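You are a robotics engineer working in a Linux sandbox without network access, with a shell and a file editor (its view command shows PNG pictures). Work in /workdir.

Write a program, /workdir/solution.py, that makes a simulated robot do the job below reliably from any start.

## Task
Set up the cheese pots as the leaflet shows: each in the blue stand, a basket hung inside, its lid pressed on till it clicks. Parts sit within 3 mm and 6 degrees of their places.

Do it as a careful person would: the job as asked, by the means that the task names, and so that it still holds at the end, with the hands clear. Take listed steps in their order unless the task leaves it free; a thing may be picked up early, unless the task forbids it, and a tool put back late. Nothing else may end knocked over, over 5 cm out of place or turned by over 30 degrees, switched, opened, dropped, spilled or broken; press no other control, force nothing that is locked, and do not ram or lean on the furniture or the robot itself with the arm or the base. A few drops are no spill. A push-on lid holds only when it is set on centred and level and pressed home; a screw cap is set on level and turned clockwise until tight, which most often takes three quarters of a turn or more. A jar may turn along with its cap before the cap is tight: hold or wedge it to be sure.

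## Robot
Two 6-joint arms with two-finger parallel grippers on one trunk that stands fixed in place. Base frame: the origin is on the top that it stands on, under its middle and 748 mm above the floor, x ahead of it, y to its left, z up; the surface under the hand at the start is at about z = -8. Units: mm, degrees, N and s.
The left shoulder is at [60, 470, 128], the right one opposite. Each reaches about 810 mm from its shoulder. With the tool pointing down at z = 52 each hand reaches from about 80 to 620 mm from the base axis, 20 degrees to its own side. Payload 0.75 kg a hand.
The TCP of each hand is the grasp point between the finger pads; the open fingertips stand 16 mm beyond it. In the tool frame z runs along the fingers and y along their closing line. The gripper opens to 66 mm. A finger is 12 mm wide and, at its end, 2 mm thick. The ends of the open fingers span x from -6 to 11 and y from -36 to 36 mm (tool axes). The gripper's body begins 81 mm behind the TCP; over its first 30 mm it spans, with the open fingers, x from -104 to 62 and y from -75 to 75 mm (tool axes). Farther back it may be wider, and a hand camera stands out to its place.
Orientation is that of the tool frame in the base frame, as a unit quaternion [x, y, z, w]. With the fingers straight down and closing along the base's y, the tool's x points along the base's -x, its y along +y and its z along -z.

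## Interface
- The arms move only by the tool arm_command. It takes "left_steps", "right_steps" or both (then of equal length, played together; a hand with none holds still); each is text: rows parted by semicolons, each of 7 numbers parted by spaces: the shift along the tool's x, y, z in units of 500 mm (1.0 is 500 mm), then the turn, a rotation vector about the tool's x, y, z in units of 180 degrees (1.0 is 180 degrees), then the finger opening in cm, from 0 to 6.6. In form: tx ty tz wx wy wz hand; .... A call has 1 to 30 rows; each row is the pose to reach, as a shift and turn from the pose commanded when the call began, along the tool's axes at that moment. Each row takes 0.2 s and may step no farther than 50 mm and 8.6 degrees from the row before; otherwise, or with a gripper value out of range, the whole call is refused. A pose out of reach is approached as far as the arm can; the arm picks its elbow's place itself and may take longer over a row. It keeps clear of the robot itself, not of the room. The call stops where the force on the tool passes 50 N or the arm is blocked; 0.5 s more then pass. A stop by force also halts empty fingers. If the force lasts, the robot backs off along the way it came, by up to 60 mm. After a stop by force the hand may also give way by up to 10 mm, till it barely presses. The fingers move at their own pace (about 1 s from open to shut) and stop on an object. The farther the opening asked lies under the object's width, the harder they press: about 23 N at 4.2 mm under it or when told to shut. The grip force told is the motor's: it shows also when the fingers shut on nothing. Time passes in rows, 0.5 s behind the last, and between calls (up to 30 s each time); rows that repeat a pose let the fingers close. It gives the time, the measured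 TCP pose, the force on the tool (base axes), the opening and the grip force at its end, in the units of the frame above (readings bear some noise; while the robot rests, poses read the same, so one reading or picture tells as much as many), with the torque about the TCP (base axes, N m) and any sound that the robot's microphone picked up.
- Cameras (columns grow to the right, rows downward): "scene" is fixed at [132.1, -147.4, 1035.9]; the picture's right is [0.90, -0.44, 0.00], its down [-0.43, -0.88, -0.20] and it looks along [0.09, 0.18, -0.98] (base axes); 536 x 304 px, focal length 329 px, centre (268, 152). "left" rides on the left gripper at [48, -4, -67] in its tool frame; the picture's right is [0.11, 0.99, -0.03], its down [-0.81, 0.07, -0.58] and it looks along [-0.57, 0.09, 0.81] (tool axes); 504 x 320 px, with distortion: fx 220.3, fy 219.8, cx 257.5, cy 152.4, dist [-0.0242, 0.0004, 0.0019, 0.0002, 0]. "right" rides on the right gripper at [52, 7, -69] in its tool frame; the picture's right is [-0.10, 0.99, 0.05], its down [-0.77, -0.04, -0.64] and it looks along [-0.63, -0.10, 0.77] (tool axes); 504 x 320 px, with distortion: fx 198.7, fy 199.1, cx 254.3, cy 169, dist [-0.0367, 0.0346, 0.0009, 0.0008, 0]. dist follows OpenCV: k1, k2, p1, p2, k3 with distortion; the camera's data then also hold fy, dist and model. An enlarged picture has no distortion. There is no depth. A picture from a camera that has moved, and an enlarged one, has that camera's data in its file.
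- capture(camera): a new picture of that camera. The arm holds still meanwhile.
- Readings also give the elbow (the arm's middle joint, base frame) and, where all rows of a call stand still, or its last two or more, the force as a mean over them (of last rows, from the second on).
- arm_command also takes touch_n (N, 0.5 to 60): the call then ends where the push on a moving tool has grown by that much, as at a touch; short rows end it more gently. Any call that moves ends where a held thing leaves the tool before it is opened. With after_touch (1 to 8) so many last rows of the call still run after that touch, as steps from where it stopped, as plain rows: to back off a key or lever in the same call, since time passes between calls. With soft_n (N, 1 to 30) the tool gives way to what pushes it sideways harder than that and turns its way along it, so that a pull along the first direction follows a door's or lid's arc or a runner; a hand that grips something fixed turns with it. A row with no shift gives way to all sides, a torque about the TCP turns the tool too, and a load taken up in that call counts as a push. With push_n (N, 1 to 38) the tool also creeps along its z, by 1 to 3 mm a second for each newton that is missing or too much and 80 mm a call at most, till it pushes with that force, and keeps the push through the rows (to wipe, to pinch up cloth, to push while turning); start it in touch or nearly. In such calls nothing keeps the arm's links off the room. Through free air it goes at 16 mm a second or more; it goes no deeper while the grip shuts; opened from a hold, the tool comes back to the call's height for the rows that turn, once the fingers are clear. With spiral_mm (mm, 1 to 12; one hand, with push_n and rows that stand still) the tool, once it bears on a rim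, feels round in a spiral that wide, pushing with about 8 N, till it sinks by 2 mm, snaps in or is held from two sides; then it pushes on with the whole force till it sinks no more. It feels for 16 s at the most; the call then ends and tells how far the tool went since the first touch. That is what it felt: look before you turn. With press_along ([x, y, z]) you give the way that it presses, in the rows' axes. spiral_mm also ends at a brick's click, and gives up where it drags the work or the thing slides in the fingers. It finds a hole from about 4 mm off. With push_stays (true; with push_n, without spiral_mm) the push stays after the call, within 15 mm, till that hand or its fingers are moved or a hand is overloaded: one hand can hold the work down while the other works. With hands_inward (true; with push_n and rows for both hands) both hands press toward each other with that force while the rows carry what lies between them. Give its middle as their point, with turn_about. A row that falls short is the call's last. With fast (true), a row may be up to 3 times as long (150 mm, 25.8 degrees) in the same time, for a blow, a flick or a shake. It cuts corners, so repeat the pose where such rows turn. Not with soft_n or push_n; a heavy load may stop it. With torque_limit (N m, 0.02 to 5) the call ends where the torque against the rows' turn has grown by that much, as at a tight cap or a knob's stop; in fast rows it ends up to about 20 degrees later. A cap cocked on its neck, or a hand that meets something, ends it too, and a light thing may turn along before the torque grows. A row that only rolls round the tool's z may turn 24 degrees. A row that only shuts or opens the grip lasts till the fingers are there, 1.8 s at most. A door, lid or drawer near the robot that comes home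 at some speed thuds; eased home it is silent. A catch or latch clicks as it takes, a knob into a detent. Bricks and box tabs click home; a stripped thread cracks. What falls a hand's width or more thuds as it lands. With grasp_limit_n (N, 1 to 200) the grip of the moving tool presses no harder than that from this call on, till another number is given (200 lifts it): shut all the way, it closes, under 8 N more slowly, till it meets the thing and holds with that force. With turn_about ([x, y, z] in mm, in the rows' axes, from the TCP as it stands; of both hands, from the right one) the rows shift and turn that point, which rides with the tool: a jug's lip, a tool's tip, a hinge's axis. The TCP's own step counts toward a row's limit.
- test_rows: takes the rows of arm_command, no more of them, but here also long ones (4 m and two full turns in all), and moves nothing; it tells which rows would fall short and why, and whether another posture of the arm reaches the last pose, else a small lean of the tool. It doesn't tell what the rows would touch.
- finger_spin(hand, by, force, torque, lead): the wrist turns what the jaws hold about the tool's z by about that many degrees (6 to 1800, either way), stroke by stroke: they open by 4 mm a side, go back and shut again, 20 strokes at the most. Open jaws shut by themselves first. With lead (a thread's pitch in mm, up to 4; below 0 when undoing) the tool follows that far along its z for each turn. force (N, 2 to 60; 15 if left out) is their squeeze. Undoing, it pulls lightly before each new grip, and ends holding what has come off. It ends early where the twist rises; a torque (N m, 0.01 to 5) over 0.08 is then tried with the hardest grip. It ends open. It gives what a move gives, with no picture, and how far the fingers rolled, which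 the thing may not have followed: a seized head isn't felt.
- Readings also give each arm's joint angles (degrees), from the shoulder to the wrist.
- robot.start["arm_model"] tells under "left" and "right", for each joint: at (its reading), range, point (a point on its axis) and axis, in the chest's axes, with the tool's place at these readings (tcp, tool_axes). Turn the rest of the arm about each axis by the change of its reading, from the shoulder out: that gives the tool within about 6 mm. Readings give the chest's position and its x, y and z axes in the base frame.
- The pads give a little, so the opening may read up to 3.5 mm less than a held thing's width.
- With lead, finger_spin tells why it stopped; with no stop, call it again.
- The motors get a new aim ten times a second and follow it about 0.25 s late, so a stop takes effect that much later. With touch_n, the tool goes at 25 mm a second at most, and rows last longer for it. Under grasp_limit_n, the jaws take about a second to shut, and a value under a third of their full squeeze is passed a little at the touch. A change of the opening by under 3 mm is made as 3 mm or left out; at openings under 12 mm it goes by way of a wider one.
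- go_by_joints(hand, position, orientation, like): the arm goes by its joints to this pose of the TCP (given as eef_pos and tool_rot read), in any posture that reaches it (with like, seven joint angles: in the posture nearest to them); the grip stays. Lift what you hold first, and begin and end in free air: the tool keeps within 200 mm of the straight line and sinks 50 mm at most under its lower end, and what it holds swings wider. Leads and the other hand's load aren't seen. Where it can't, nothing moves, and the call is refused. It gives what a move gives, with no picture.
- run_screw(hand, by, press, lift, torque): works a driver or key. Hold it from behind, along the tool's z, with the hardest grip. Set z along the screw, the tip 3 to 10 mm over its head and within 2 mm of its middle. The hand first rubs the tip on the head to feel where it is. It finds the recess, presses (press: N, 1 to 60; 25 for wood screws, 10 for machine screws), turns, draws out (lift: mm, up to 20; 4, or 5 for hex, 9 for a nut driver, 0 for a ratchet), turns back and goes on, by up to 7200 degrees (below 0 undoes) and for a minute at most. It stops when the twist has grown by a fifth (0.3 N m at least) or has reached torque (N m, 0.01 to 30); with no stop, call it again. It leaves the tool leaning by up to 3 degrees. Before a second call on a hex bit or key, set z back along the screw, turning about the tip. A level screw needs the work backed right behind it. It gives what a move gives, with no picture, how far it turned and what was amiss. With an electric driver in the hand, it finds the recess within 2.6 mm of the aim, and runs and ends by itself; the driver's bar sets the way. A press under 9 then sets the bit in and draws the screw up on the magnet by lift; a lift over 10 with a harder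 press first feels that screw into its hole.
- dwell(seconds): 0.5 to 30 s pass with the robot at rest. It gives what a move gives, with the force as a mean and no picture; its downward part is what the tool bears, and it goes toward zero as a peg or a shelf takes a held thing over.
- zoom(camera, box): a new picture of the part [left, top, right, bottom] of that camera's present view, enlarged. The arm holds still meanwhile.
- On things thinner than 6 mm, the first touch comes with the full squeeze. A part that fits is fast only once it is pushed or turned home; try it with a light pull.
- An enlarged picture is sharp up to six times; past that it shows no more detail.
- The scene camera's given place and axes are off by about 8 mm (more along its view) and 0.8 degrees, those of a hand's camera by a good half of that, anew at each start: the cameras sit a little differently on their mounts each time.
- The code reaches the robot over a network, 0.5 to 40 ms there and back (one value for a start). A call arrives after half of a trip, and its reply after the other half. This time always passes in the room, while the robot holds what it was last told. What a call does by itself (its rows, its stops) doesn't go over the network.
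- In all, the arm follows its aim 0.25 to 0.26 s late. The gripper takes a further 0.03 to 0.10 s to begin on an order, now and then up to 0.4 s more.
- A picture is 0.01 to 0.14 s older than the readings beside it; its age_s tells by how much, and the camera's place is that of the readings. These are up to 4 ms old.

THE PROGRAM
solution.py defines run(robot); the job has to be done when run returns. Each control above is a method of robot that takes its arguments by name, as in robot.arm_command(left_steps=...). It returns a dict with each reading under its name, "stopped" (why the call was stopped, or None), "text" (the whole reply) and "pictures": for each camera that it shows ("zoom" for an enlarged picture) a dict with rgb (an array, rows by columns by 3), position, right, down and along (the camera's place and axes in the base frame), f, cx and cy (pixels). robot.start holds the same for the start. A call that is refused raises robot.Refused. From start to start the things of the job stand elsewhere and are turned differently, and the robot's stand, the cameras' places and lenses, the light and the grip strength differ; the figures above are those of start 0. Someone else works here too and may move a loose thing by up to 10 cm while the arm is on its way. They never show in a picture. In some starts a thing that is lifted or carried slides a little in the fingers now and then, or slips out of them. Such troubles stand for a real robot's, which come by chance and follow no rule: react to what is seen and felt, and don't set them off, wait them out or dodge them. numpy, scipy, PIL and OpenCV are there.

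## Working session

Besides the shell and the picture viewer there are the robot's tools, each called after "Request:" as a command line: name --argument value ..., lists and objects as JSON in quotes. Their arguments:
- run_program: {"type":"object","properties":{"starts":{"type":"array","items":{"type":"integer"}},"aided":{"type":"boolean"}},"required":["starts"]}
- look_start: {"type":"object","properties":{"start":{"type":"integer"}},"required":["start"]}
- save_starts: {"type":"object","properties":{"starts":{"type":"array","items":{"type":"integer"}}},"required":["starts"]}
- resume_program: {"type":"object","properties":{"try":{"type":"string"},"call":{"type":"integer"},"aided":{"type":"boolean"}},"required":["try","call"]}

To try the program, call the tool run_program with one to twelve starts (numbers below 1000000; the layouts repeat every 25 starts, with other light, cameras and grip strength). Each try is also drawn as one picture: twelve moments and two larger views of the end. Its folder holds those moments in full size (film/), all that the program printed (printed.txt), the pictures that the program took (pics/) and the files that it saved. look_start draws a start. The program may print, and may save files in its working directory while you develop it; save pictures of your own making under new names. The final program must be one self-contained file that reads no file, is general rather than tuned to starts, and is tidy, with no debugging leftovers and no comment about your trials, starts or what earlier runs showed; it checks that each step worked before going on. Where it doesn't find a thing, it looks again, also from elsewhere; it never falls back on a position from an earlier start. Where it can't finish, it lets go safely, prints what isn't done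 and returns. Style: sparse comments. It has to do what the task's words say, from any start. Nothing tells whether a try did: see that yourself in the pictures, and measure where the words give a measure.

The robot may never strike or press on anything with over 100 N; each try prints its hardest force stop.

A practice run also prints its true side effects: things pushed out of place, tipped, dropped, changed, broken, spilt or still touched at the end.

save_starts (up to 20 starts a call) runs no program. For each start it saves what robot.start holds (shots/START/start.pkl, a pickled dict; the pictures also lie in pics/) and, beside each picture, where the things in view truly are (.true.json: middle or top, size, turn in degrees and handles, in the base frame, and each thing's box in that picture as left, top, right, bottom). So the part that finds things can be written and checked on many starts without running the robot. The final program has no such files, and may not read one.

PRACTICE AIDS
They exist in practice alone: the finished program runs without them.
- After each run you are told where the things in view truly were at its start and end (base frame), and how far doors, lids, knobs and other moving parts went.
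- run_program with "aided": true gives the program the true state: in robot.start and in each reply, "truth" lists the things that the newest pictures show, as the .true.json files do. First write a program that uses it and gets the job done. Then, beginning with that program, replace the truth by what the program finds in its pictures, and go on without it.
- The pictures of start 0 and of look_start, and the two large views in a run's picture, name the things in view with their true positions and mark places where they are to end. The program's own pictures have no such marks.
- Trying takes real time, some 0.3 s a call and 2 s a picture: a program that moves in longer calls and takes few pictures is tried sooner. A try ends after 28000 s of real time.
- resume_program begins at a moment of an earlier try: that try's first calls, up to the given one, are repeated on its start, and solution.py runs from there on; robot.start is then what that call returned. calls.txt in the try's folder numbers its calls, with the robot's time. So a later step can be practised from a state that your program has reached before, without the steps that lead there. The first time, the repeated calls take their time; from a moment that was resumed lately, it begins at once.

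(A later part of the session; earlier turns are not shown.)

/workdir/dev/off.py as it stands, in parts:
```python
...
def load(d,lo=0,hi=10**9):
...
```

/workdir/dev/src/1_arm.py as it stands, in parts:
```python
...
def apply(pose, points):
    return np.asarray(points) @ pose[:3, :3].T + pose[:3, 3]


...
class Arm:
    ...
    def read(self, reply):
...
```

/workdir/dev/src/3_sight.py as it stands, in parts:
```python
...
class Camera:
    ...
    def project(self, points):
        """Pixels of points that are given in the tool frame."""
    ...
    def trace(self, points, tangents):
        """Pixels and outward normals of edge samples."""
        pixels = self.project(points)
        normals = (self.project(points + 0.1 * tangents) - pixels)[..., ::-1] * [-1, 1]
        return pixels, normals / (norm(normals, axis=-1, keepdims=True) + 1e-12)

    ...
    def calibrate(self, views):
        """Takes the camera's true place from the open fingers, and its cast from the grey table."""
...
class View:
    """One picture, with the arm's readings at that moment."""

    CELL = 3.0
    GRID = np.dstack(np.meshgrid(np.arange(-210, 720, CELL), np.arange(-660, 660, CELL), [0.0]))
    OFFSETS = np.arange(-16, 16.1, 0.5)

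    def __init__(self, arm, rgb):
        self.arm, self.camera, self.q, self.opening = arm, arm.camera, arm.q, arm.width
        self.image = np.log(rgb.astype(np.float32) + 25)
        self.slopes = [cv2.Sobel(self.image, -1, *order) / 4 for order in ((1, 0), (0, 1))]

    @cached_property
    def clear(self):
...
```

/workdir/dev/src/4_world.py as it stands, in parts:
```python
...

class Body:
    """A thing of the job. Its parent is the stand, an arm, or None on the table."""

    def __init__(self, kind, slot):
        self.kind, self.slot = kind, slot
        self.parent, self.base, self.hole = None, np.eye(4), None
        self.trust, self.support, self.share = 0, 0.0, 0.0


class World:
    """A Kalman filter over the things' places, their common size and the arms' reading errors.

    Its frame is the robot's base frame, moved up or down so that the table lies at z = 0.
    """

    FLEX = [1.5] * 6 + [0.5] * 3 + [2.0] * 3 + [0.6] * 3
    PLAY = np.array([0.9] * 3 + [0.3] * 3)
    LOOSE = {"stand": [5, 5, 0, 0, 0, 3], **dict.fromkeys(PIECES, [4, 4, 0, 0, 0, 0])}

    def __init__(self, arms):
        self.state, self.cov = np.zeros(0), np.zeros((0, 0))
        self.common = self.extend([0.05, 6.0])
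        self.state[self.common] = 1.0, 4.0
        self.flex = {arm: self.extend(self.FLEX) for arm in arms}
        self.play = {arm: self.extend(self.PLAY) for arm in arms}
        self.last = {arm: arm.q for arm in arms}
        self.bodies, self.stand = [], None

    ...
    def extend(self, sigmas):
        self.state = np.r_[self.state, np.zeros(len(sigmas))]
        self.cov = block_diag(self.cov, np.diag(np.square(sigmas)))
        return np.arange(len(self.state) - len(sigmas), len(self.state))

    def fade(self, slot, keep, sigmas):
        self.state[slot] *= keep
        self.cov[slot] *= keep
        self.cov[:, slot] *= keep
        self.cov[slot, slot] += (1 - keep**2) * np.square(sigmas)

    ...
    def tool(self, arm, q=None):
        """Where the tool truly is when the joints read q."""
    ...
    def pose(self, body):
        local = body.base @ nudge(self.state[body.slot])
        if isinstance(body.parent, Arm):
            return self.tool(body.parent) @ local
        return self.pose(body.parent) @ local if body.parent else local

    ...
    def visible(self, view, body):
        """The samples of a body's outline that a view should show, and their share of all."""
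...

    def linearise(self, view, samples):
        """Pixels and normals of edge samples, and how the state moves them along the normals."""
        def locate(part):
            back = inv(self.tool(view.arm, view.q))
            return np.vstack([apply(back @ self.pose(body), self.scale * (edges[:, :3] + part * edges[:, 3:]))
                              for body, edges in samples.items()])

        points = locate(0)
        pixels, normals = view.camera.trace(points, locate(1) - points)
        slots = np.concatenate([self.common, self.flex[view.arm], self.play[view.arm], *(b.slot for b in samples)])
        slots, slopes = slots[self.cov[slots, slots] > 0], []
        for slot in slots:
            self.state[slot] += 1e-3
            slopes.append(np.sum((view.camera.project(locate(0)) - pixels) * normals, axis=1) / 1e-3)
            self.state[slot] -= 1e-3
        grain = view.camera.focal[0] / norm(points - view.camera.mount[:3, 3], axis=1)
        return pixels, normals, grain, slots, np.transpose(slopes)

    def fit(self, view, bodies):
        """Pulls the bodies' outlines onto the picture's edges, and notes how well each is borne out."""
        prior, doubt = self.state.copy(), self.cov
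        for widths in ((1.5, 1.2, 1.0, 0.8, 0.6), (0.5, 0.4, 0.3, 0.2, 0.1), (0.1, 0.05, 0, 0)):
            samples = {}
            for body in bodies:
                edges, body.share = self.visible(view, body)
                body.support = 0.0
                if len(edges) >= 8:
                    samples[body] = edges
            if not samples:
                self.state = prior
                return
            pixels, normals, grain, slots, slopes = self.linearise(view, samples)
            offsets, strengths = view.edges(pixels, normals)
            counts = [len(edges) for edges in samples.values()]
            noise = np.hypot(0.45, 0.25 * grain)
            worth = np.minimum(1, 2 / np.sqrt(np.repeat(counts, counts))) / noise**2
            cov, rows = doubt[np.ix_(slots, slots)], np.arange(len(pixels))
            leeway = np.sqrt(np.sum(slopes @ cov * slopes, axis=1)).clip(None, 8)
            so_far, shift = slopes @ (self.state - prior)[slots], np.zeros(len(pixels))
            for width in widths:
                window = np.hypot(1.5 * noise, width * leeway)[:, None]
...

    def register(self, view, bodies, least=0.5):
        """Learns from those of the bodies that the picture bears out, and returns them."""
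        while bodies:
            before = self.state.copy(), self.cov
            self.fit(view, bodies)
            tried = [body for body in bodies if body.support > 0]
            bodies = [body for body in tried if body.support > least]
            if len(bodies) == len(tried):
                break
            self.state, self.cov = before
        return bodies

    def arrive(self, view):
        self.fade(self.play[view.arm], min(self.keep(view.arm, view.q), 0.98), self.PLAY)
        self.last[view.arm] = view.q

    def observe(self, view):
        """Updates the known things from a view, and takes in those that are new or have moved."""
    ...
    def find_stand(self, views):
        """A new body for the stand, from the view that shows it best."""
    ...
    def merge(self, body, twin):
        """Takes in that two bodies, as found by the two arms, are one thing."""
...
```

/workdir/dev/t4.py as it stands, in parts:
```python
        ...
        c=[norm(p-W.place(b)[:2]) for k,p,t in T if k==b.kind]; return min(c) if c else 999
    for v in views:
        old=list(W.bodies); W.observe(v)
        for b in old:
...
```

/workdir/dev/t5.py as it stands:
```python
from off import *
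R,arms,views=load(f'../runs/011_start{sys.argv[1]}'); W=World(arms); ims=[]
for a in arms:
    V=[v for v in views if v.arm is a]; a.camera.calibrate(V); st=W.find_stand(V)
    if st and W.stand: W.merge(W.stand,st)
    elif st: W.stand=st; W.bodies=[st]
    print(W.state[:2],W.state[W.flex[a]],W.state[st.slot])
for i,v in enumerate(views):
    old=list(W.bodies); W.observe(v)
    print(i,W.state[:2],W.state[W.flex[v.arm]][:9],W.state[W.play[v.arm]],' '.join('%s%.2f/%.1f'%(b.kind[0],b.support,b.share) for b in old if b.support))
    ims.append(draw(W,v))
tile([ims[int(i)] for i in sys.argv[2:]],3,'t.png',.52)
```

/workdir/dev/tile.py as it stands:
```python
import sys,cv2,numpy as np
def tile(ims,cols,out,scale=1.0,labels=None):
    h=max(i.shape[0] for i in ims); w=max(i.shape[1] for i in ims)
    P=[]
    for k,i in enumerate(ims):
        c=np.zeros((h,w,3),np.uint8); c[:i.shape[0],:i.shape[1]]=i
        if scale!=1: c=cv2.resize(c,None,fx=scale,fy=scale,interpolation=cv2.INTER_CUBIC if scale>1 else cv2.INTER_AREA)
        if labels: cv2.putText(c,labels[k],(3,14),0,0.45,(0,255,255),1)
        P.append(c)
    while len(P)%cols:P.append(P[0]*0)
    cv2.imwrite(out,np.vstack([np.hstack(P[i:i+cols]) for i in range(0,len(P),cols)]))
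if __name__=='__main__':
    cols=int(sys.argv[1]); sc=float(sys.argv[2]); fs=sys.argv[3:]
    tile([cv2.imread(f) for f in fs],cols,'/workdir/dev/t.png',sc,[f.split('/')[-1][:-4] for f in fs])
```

View /workdir/dev/t.png

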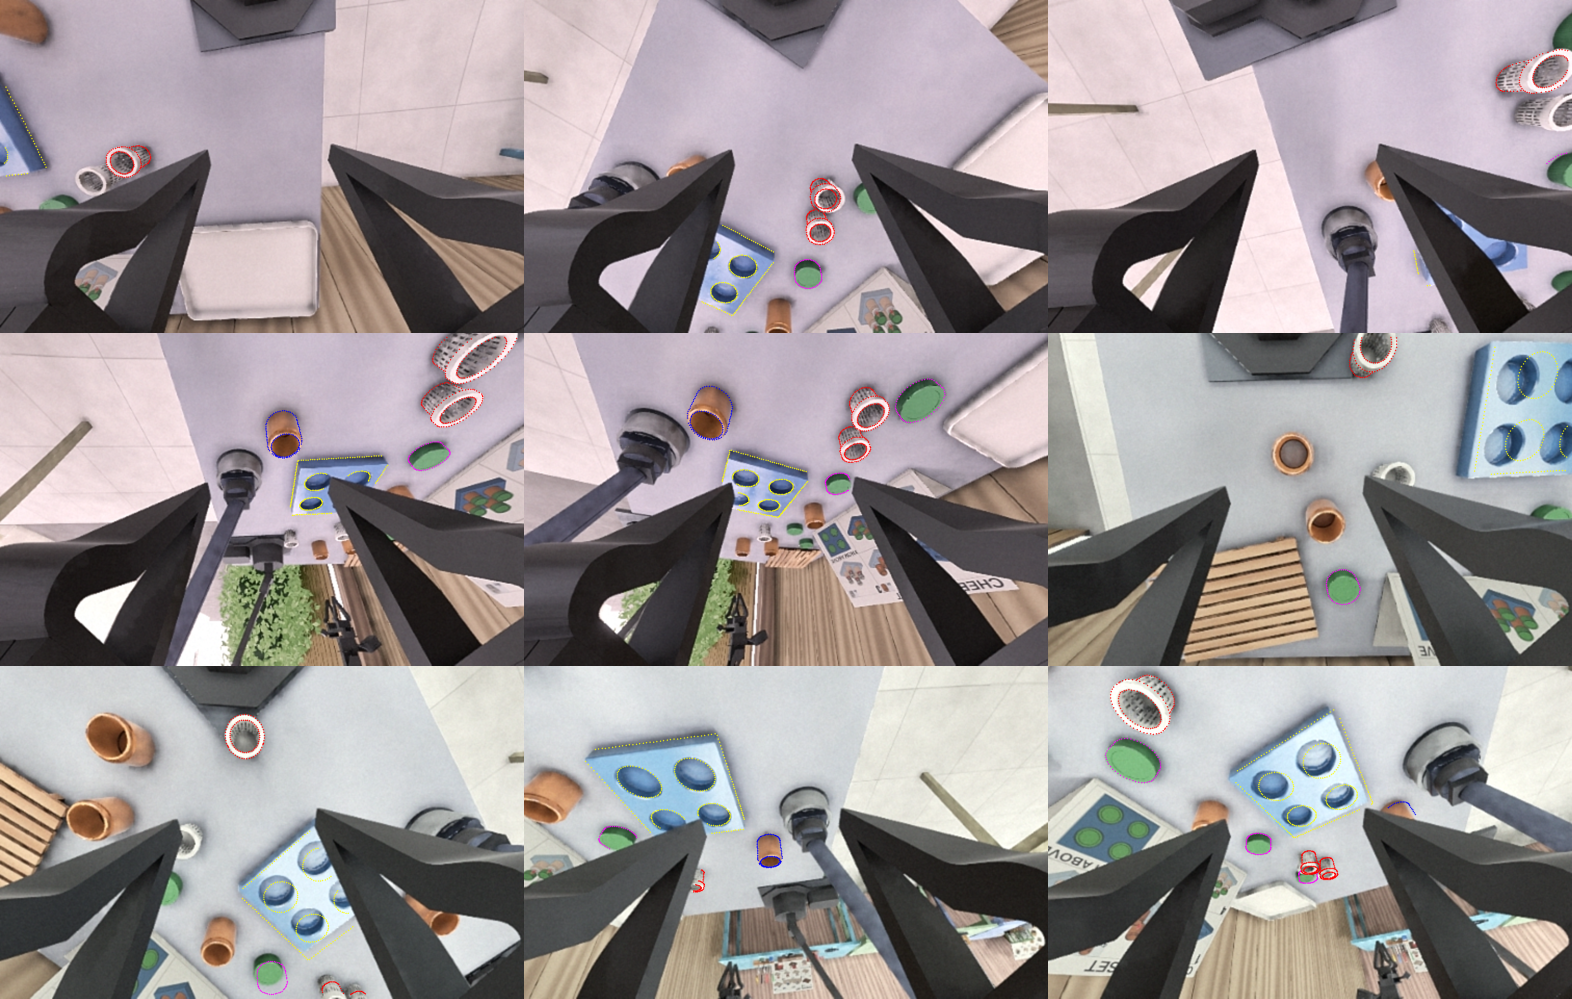

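```bash
cd /workdir/dev && python3 - <<'E'
p='src/4_world.py'; s=open(p).read()
a=s.index("    def linearise("); b=s.index("    def register(")
s=s[:a]+'''    def linearise(self, view, samples):
        """Matches for the samples' edges, with how the state moves each along its normal."""
        def locate(ahead):
            back = inv(self.tool(view.arm, view.q))
            return np.vstack([apply(back @ self.pose(body), self.scale * (edges[:, :3] + ahead * edges[:, 3:]))
                              for body, edges in samples.items()])

        points = locate(0)
        pixels, normals = view.camera.trace(points, locate(1) - points)
        counts = [len(edges) for edges in samples.values()]
        halos = np.repeat([self.halo[list(RADIUS).index(body.kind)] for body in samples], counts)
        slots = np.hstack([self.common, self.halo, self.flex[view.arm], self.play[view.arm]]
                          + [body.slot for body in {self.stand, *samples} if body])
        slots, slopes = np.sort(slots[self.cov[slots, slots] > 0]), []
        for slot in slots:
            self.state[slot] += 1e-3
            slopes.append(np.sum((view.camera.project(locate(0)) - pixels) * normals, axis=1) / 1e-3 + (halos == slot))
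            self.state[slot] -= 1e-3
        offsets, strengths = view.edges(pixels + self.state[halos, None] * normals, normals)
        noise = np.hypot(0.45, 0.25 * view.camera.focal[0] / norm(points - view.camera.mount[:3, 3], axis=1))
        return slots, np.transpose(slopes), offsets, strengths, noise, counts

    def fit(self, view, bodies):
        """Pulls the bodies' outlines onto the picture's edges, and notes how well each is borne out."""
        prior, doubt = self.state.copy(), self.cov
        for widths in ((1.5, 1.2, 1.0, 0.8, 0.6), (0.8, 0.6, 0.4, 0.3, 0.2), (0.2, 0.1, 0, 0)):
            samples = {}
            for body in bodies:
                edges, body.share = self.visible(view, body)
                body.support = 0.0
                if body.share > 0.12:
                    samples[body] = edges
            if sum(map(len, samples.values())) < 24:
                self.state = prior
                return
            slots, slopes, offsets, strengths, noise, counts = self.linearise(view, samples)
            worth = np.minimum(1, 2 / np.sqrt(np.repeat(counts, counts))) / noise**2
            cov, rows, pull = doubt[np.ix_(slots, slots)], np.arange(len(noise)), np.tanh(strengths / 0.25)
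            so_far = slopes @ (self.state - prior)[slots]
            shift, leeway = best_start(slopes, cov, pull, 0 if so_far.any() else 5)
            for width in widths:
                window = np.hypot(1.5 * noise, width * leeway)[:, None]
                fits = pull * np.exp(-0.5 * ((offsets - shift[:, None]) / window) ** 2)
                chosen = fits.argmax(axis=1)
                weighted = slopes.T * worth * fits[rows, chosen]
                gain = inv(np.eye(len(slots)) + weighted @ slopes @ cov) @ weighted
                change = doubt[:, slots] @ (gain @ (offsets[rows, chosen] + so_far))
                shift = slopes @ change[slots] - so_far
            self.state = prior + change
        self.cov = doubt - doubt[:, slots] @ (gain @ slopes) @ doubt[slots]
        self.cov = (self.cov + self.cov.T) / 2
        hits = ((strengths > 0.06) & (abs(offsets - shift[:, None]) < 2 * noise[:, None])).any(axis=1)
        for body, own in zip(samples, np.split(hits, np.cumsum(counts))):
            body.support = own.mean()

'''+s[b:]
s=s.replace('''class Body:''','''def best_start(slopes, cov, pull, sigmas):
    """Searches the two loosest directions of a fit; gives the edges' shifts and their remaining doubt."""
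    values, vectors = np.linalg.eigh(cov)
    ways, sizes, _ = np.linalg.svd(slopes @ vectors * np.sqrt(values.clip(0)), full_matrices=False)
    ways = ways * sizes
    trials = np.array(list(itertools.product(np.linspace(-sigmas, sigmas, 8 * sigmas + 1), repeat=2)))
    shifts = trials @ ways[:, :2].T
    blurred = cv2.GaussianBlur(cv2.dilate(np.float32(pull), np.ones((1, 5))), (11, 1), 2)
    blurred[:, [0, -1]] = 0
    columns = np.searchsorted(View.OFFSETS[:-1] + 0.25, shifts)
    scores = blurred[np.arange(len(pull)), columns].mean(axis=1) * np.exp(-0.012 * np.sum(trials**2, axis=1))
    return shifts[scores.argmax()], (1 + norm(ways[:, 2:], axis=1)).clip(None, 6)


class Body:''')
s=s.replace("""        self.flex = {""","""        self.halo = self.extend(self.HALO)
        self.flex = {""").replace("""    PLAY = np""","""    HALO = [0.25] * 4
    PLAY = np""").replace("""        self.last[view.arm] = view.q
""","""        self.fade(self.halo, 0.9, self.HALO)
        self.last[view.arm] = view.q
""")
open(p,'w').write(s)
p='src/3_sight.py'; s=open(p).read()
s=s.replace("np.arange(-16, 16.1, 0.5)","np.arange(-24, 24.1, 0.5)")
open(p,'w').write(s)
for p in('t4.py','t5.py'):
    s=open(p).read()
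    s=s.replace("    for v in views:\n        old","    views.sort(key=lambda v:-W.visible(v,W.stand)[1])\n    for v in views:\n        old").replace("for i,v in enumerate(views):","views.sort(key=lambda v:-W.visible(v,W.stand)[1])\nfor i,v in enumerate(views):")
    s=s.replace("if b.support))\n","if b.support),'|',' '.join('%s%.2f/%.1f'%(b.kind[0],b.support,b.share) for b in W.fresh if b.support>.45))\n").replace("print(i,W.state[:2],W.state[W.flex[v.arm]][:9],","print(i,v.call,W.state[:6],")
    open(p,'w').write(s)
E
export OMP_NUM_THREADS=1 OPENBLAS_NUM_THREADS=1; python3 t4.py & python3 t5.py 2 5 6 7 8 9 10 > /tmp/o5; wait; cat /tmp/o5
```

```text
_start1 left 0.92 0.99; _start1 right 0.93 0.94; n 13 13 false [] trust 3323333231121 err 3.0 5.2 zoom 1.008 scale 0.992/1.005 12s
start12 left 0.98 1.00; start12 right 0.99 1.00; n 12 12 false [('pot', 3, [144.0, 25.0])] trust 333233333323 err 0.9 2.0 zoom 1.002 scale 0.926/0.935 12s
start14 left None; start14 right 0.92 0.99; n 13 13 false [] trust 3333333333333 err 1.0 2.3 zoom 0.999 scale 0.920/0.924 11s
start16 left 0.94 0.75; start16 right 0.96 0.93; n 13 13 false [] trust 3333333332233 err 0.6 0.9 zoom 1.000 scale 1.008/1.016 12s
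start18 left 0.94 0.95; start18 right 0.90 0.69; n 12 13 false [] trust 333333333232 err 1.3 2.5 zoom 1.003 scale 0.949/0.957 12s
_start2 left 0.97 0.85; _start2 right 0.94 0.71; n 13 13 false [] trust 3333333333332 err 1.1 2.1 zoom 1.003 scale 1.024/1.033 12s
start20 left 0.99 0.52; start20 right 0.95 0.84; n 12 13 false [] trust 333333333221 err 0.9 1.6 zoom 0.997 scale 0.984/0.984 13s
start22 left 0.97 1.00; start22 right 0.87 0.94; n 12 13 false [] trust 333333332333 err 1.5 2.1 zoom 1.006 scale 1.020/1.033 11s
_start3 left 0.96 0.83; _start3 right 0.91 0.98; n 13 13 false [] trust 3333333332333 err 1.3 1.7 zoom 1.005 scale 1.028/1.043 12s
_start8 left 0.87 0.85; _start8 right 0.95 0.90; n 13 13 false [] trust 3333333332221 err 0.5 1.0 zoom 0.999 scale 1.006/1.016 12s
('fresh', 'basket', np.False_) 304 [0.03 0.08 0.16 0.25 0.34 0.5  0.67]
('fresh', 'basket', np.True_) 42 [0.57 0.75 0.82 0.87 0.9  0.97 0.98]
('fresh', 'lid', np.False_) 55 [0.04 0.22 0.36 0.42 0.5  0.63 0.7 ]
('fresh', 'lid', np.True_) 48 [0.   0.07 0.8  0.9  0.93 0.98 1.  ]
('fresh', 'pot', np.False_) 291 [0.02 0.12 0.19 0.25 0.31 0.4  0.77]
('fresh', 'pot', np.True_) 47 [0.18 0.58 0.75 0.84 0.87 0.97 1.  ]
('known', 'basket', np.True_) 125 [0.41 0.7  0.8  0.84 0.88 0.93 1.  ]
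('known', 'lid', np.False_) 1 [0.28 0.28 0.28 0.28 0.28 0.28 0.28]
('known', 'lid', np.True_) 201 [0.45 0.79 0.86 0.91 0.97 1.   1.  ]
('known', 'pot', np.False_) 5 [0.61 0.63 0.69 0.75 0.83 0.84 0.85]
('known', 'pot', np.True_) 133 [0.48 0.67 0.76 0.84 0.9  0.97 0.99]
('known', 'stand', np.True_) 78 [0.69 0.87 0.91 0.94 0.97 0.98 1.  ]
('score', 'basket', np.False_) 304 [0.3  0.31 0.36 0.44 0.55 0.74 0.97]
('score', 'basket', np.True_) 42 [0.34 0.43 0.52 0.66 0.77 0.91 0.99]
('score', 'lid', np.False_) 55 [0.31 0.33 0.43 0.53 0.57 0.66 0.71]
('score', 'lid', np.True_) 48 [0.32 0.43 0.92 0.95 0.97 0.98 0.98]
('score', 'pot', np.False_) 291 [0.3  0.32 0.43 0.63 0.82 0.93 1.  ]
('score', 'pot', np.True_) 47 [0.43 0.53 0.84 0.91 0.96 0.98 0.98]
[ 0.99 -0.13] [ 0.32 -0.83  0.8  -0.01 -0.38 -0.08 -0.04  0.04 -0.01  0.54  0.13  0.27  0.04 -0.23 -0.01] [ 0.31 -2.62  0.    0.    0.    0.55]
[1.02 5.65] [-1.23  0.59 -0.13  0.21  0.96  0.94  0.04 -0.01 -0.01 -0.12 -0.06 -0.42 -0.11  0.19  0.15] [ 3.36 29.45  0.    0.    0.   -4.3 ]
0 39 [ 1.02  2.56 -0.11  0.    0.17 -0.17] [ 0.11 -0.09 -0.01 -0.12 -0.04  0.07] s0.89/1.0 | b0.83/1.0 b0.90/1.0 l0.90/1.0 l0.98/1.0 l0.47/1.0
1 41 [ 1.02  2.74 -0.13 -0.62  0.13 -0.24] [-0.12 -0.04 -0.03 -0.23  0.03  0.01] s0.90/0.9 b0.87/1.0 l0.83/1.0 l1.00/0.8 | p0.84/1.0 p0.87/1.0 p0.73/1.0 b0.51/1.0 l0.91/1.0 l0.62/1.0
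2 37 [ 1.02  2.98 -0.13 -0.6   0.12 -0.21] [ 0.19 -0.35 -0.52 -0.06 -0.08  0.11] s0.84/0.8 l0.97/0.6 p0.82/0.7 p0.87/1.0 | 
3 12 [ 1.02  2.12 -0.03 -0.38  0.16 -0.16] [-0.1  -0.11  0.12 -0.01 -0.04 -0.01] s0.96/0.8 b0.84/1.0 b0.80/1.0 l1.00/0.4 l1.00/0.8 p0.83/1.0 p0.74/1.0 | b0.88/1.0 l0.78/1.0
4 14 [ 1.02  1.91 -0.05 -0.13  0.06 -0.23] [ 0.03 -0.55  0.55  0.07 -0.15  0.07] s0.98/0.8 b0.87/0.9 l1.00/0.9 p0.88/0.9 b0.90/1.0 l0.84/1.0 | l0.52/1.0
5 33 [ 1.02  1.79 -0.13 -0.15  0.01 -0.17] [ 0.05  0.26 -0.03 -0.13 -0.04  0.14] s0.87/0.7 b0.84/0.6 b0.90/0.4 l0.77/0.4 l0.97/1.0 p0.74/1.0 p0.69/1.0 b0.46/0.2 | p0.68/1.0 b0.97/1.0
6 31 [ 1.02  2.12 -0.08 -0.31  0.02 -0.18] [-0.11  0.67 -0.01  0.16  0.15  0.1 ] s0.93/0.7 b0.80/0.5 p0.71/1.0 l0.79/1.0 b0.77/0.7 | p0.82/1.0
7 10 [ 1.02  2.22 -0.06 -0.09  0.09 -0.18] [ 0.19  0.61  0.81 -0.04  0.03  0.02] s0.88/0.6 b0.86/1.0 l0.97/1.0 p1.00/0.1 p0.85/1.0 b0.83/0.8 b0.62/0.2 | 
8 6 [ 1.02  2.95 -0.06 -0.29  0.06 -0.22] [ 0.2   0.01 -0.25  0.08 -0.15  0.1 ] s0.96/0.6 b0.87/1.0 l0.91/1.0 p0.81/0.4 p0.86/0.2 b0.88/1.0 l0.83/0.4 | l0.49/0.9
9 43 [ 1.02  2.56 -0.09 -0.44  0.01 -0.27] [ 0.44  0.07  0.54  0.05 -0.02  0.01] s0.89/0.5 b0.91/1.0 b0.80/0.2 l0.81/0.9 l1.00/1.0 p0.78/0.9 p0.85/1.0 l0.88/1.0 p0.81/0.7 | p0.47/1.0
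10 35 [ 1.02  2.41 -0.23 -0.33  0.02 -0.24] [ 0.25  0.1  -0.03 -0.13 -0.27  0.01] s0.88/0.2 b0.78/0.7 p0.74/0.2 p0.77/0.9 b0.80/1.0 | 
11 16 [ 1.02  2.27 -0.17 -0.13  0.08 -0.17] [ 0.31 -0.4   0.05  0.16 -0.18 -0.02] s0.98/0.2 b0.84/0.8 l0.98/1.0 p0.86/0.9 b0.88/1.0 l0.83/1.0 | 
12 4 [ 1.02  2.17 -0.2  -0.18  0.05 -0.16] [-0.09 -1.09  0.19  0.24 -0.08 -0.1 ] s0.98/0.1 b0.85/0.5 p0.88/0.2 b0.86/1.0 | 
13 8 [ 1.02  2.17 -0.18 -0.05  0.09 -0.23] [-0.04  0.43  0.1  -0.04  0.13 -0.01] b0.80/0.6 l1.00/0.1 p0.80/0.3 b0.85/0.9 l1.00/0.2 | 
```

```bash
cd /workdir/dev && cat >> off.py <<'E'
def crop(W,v,b,size=260):
    e,share=W.visible(v,b)
    if len(e)<5: return None
    M=inv(W.tool(v.arm,v.q))@W.pose(b); U,n=v.camera.trace(apply(M,W.scale*e[:,:3]),e[:,3:]@M[:3,:3].T)
    slots,slopes,off,st,noise,counts=W.linearise(v,{b:e}); hit=((st>.06)&(abs(off)<2*noise[:,None])).any(1)
    c=(U.max(0)+U.min(0))/2; k=size/(np.ptp(U,axis=0).max()*1.2+4)
    im=cv2.warpAffine(v.rgb[...,::-1],np.c_[k*np.eye(2),size/2-k*c],(size,size),flags=cv2.INTER_CUBIC)
    for u,h in zip((U-c)*k+size/2,hit): cv2.circle(im,tuple(int(round(a)) for a in u),1,(255,255,0) if h else (0,0,255),-1)
    return im
E
cat > t6.py <<'E'
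from off import *
ims=[]
for s in (2,12,8):
    R,arms,views=load(f'../runs/011_start{s}'); W=World(arms); own=[]
    for a in arms:
        V=[v for v in views if v.arm is a]; a.camera.calibrate(V); st=W.find_stand(V)
        if st and W.stand: W.merge(W.stand,st)
        elif st: W.stand=st; W.bodies=[st]
    views.sort(key=lambda v:-W.visible(v,W.stand)[1])
    for v in views:
        W.observe(v)
        own+=[(b.support,crop(W,v,b)) for b in W.bodies if b.kind=='pot' and b.share>.85]
    ims+=[i for _,i in sorted(own,key=lambda x:x[0])[:6]]
tile(ims,6,'t.png')
E
OMP_NUM_THREADS=1 python3 t6.py
```

```text
(no output)
```

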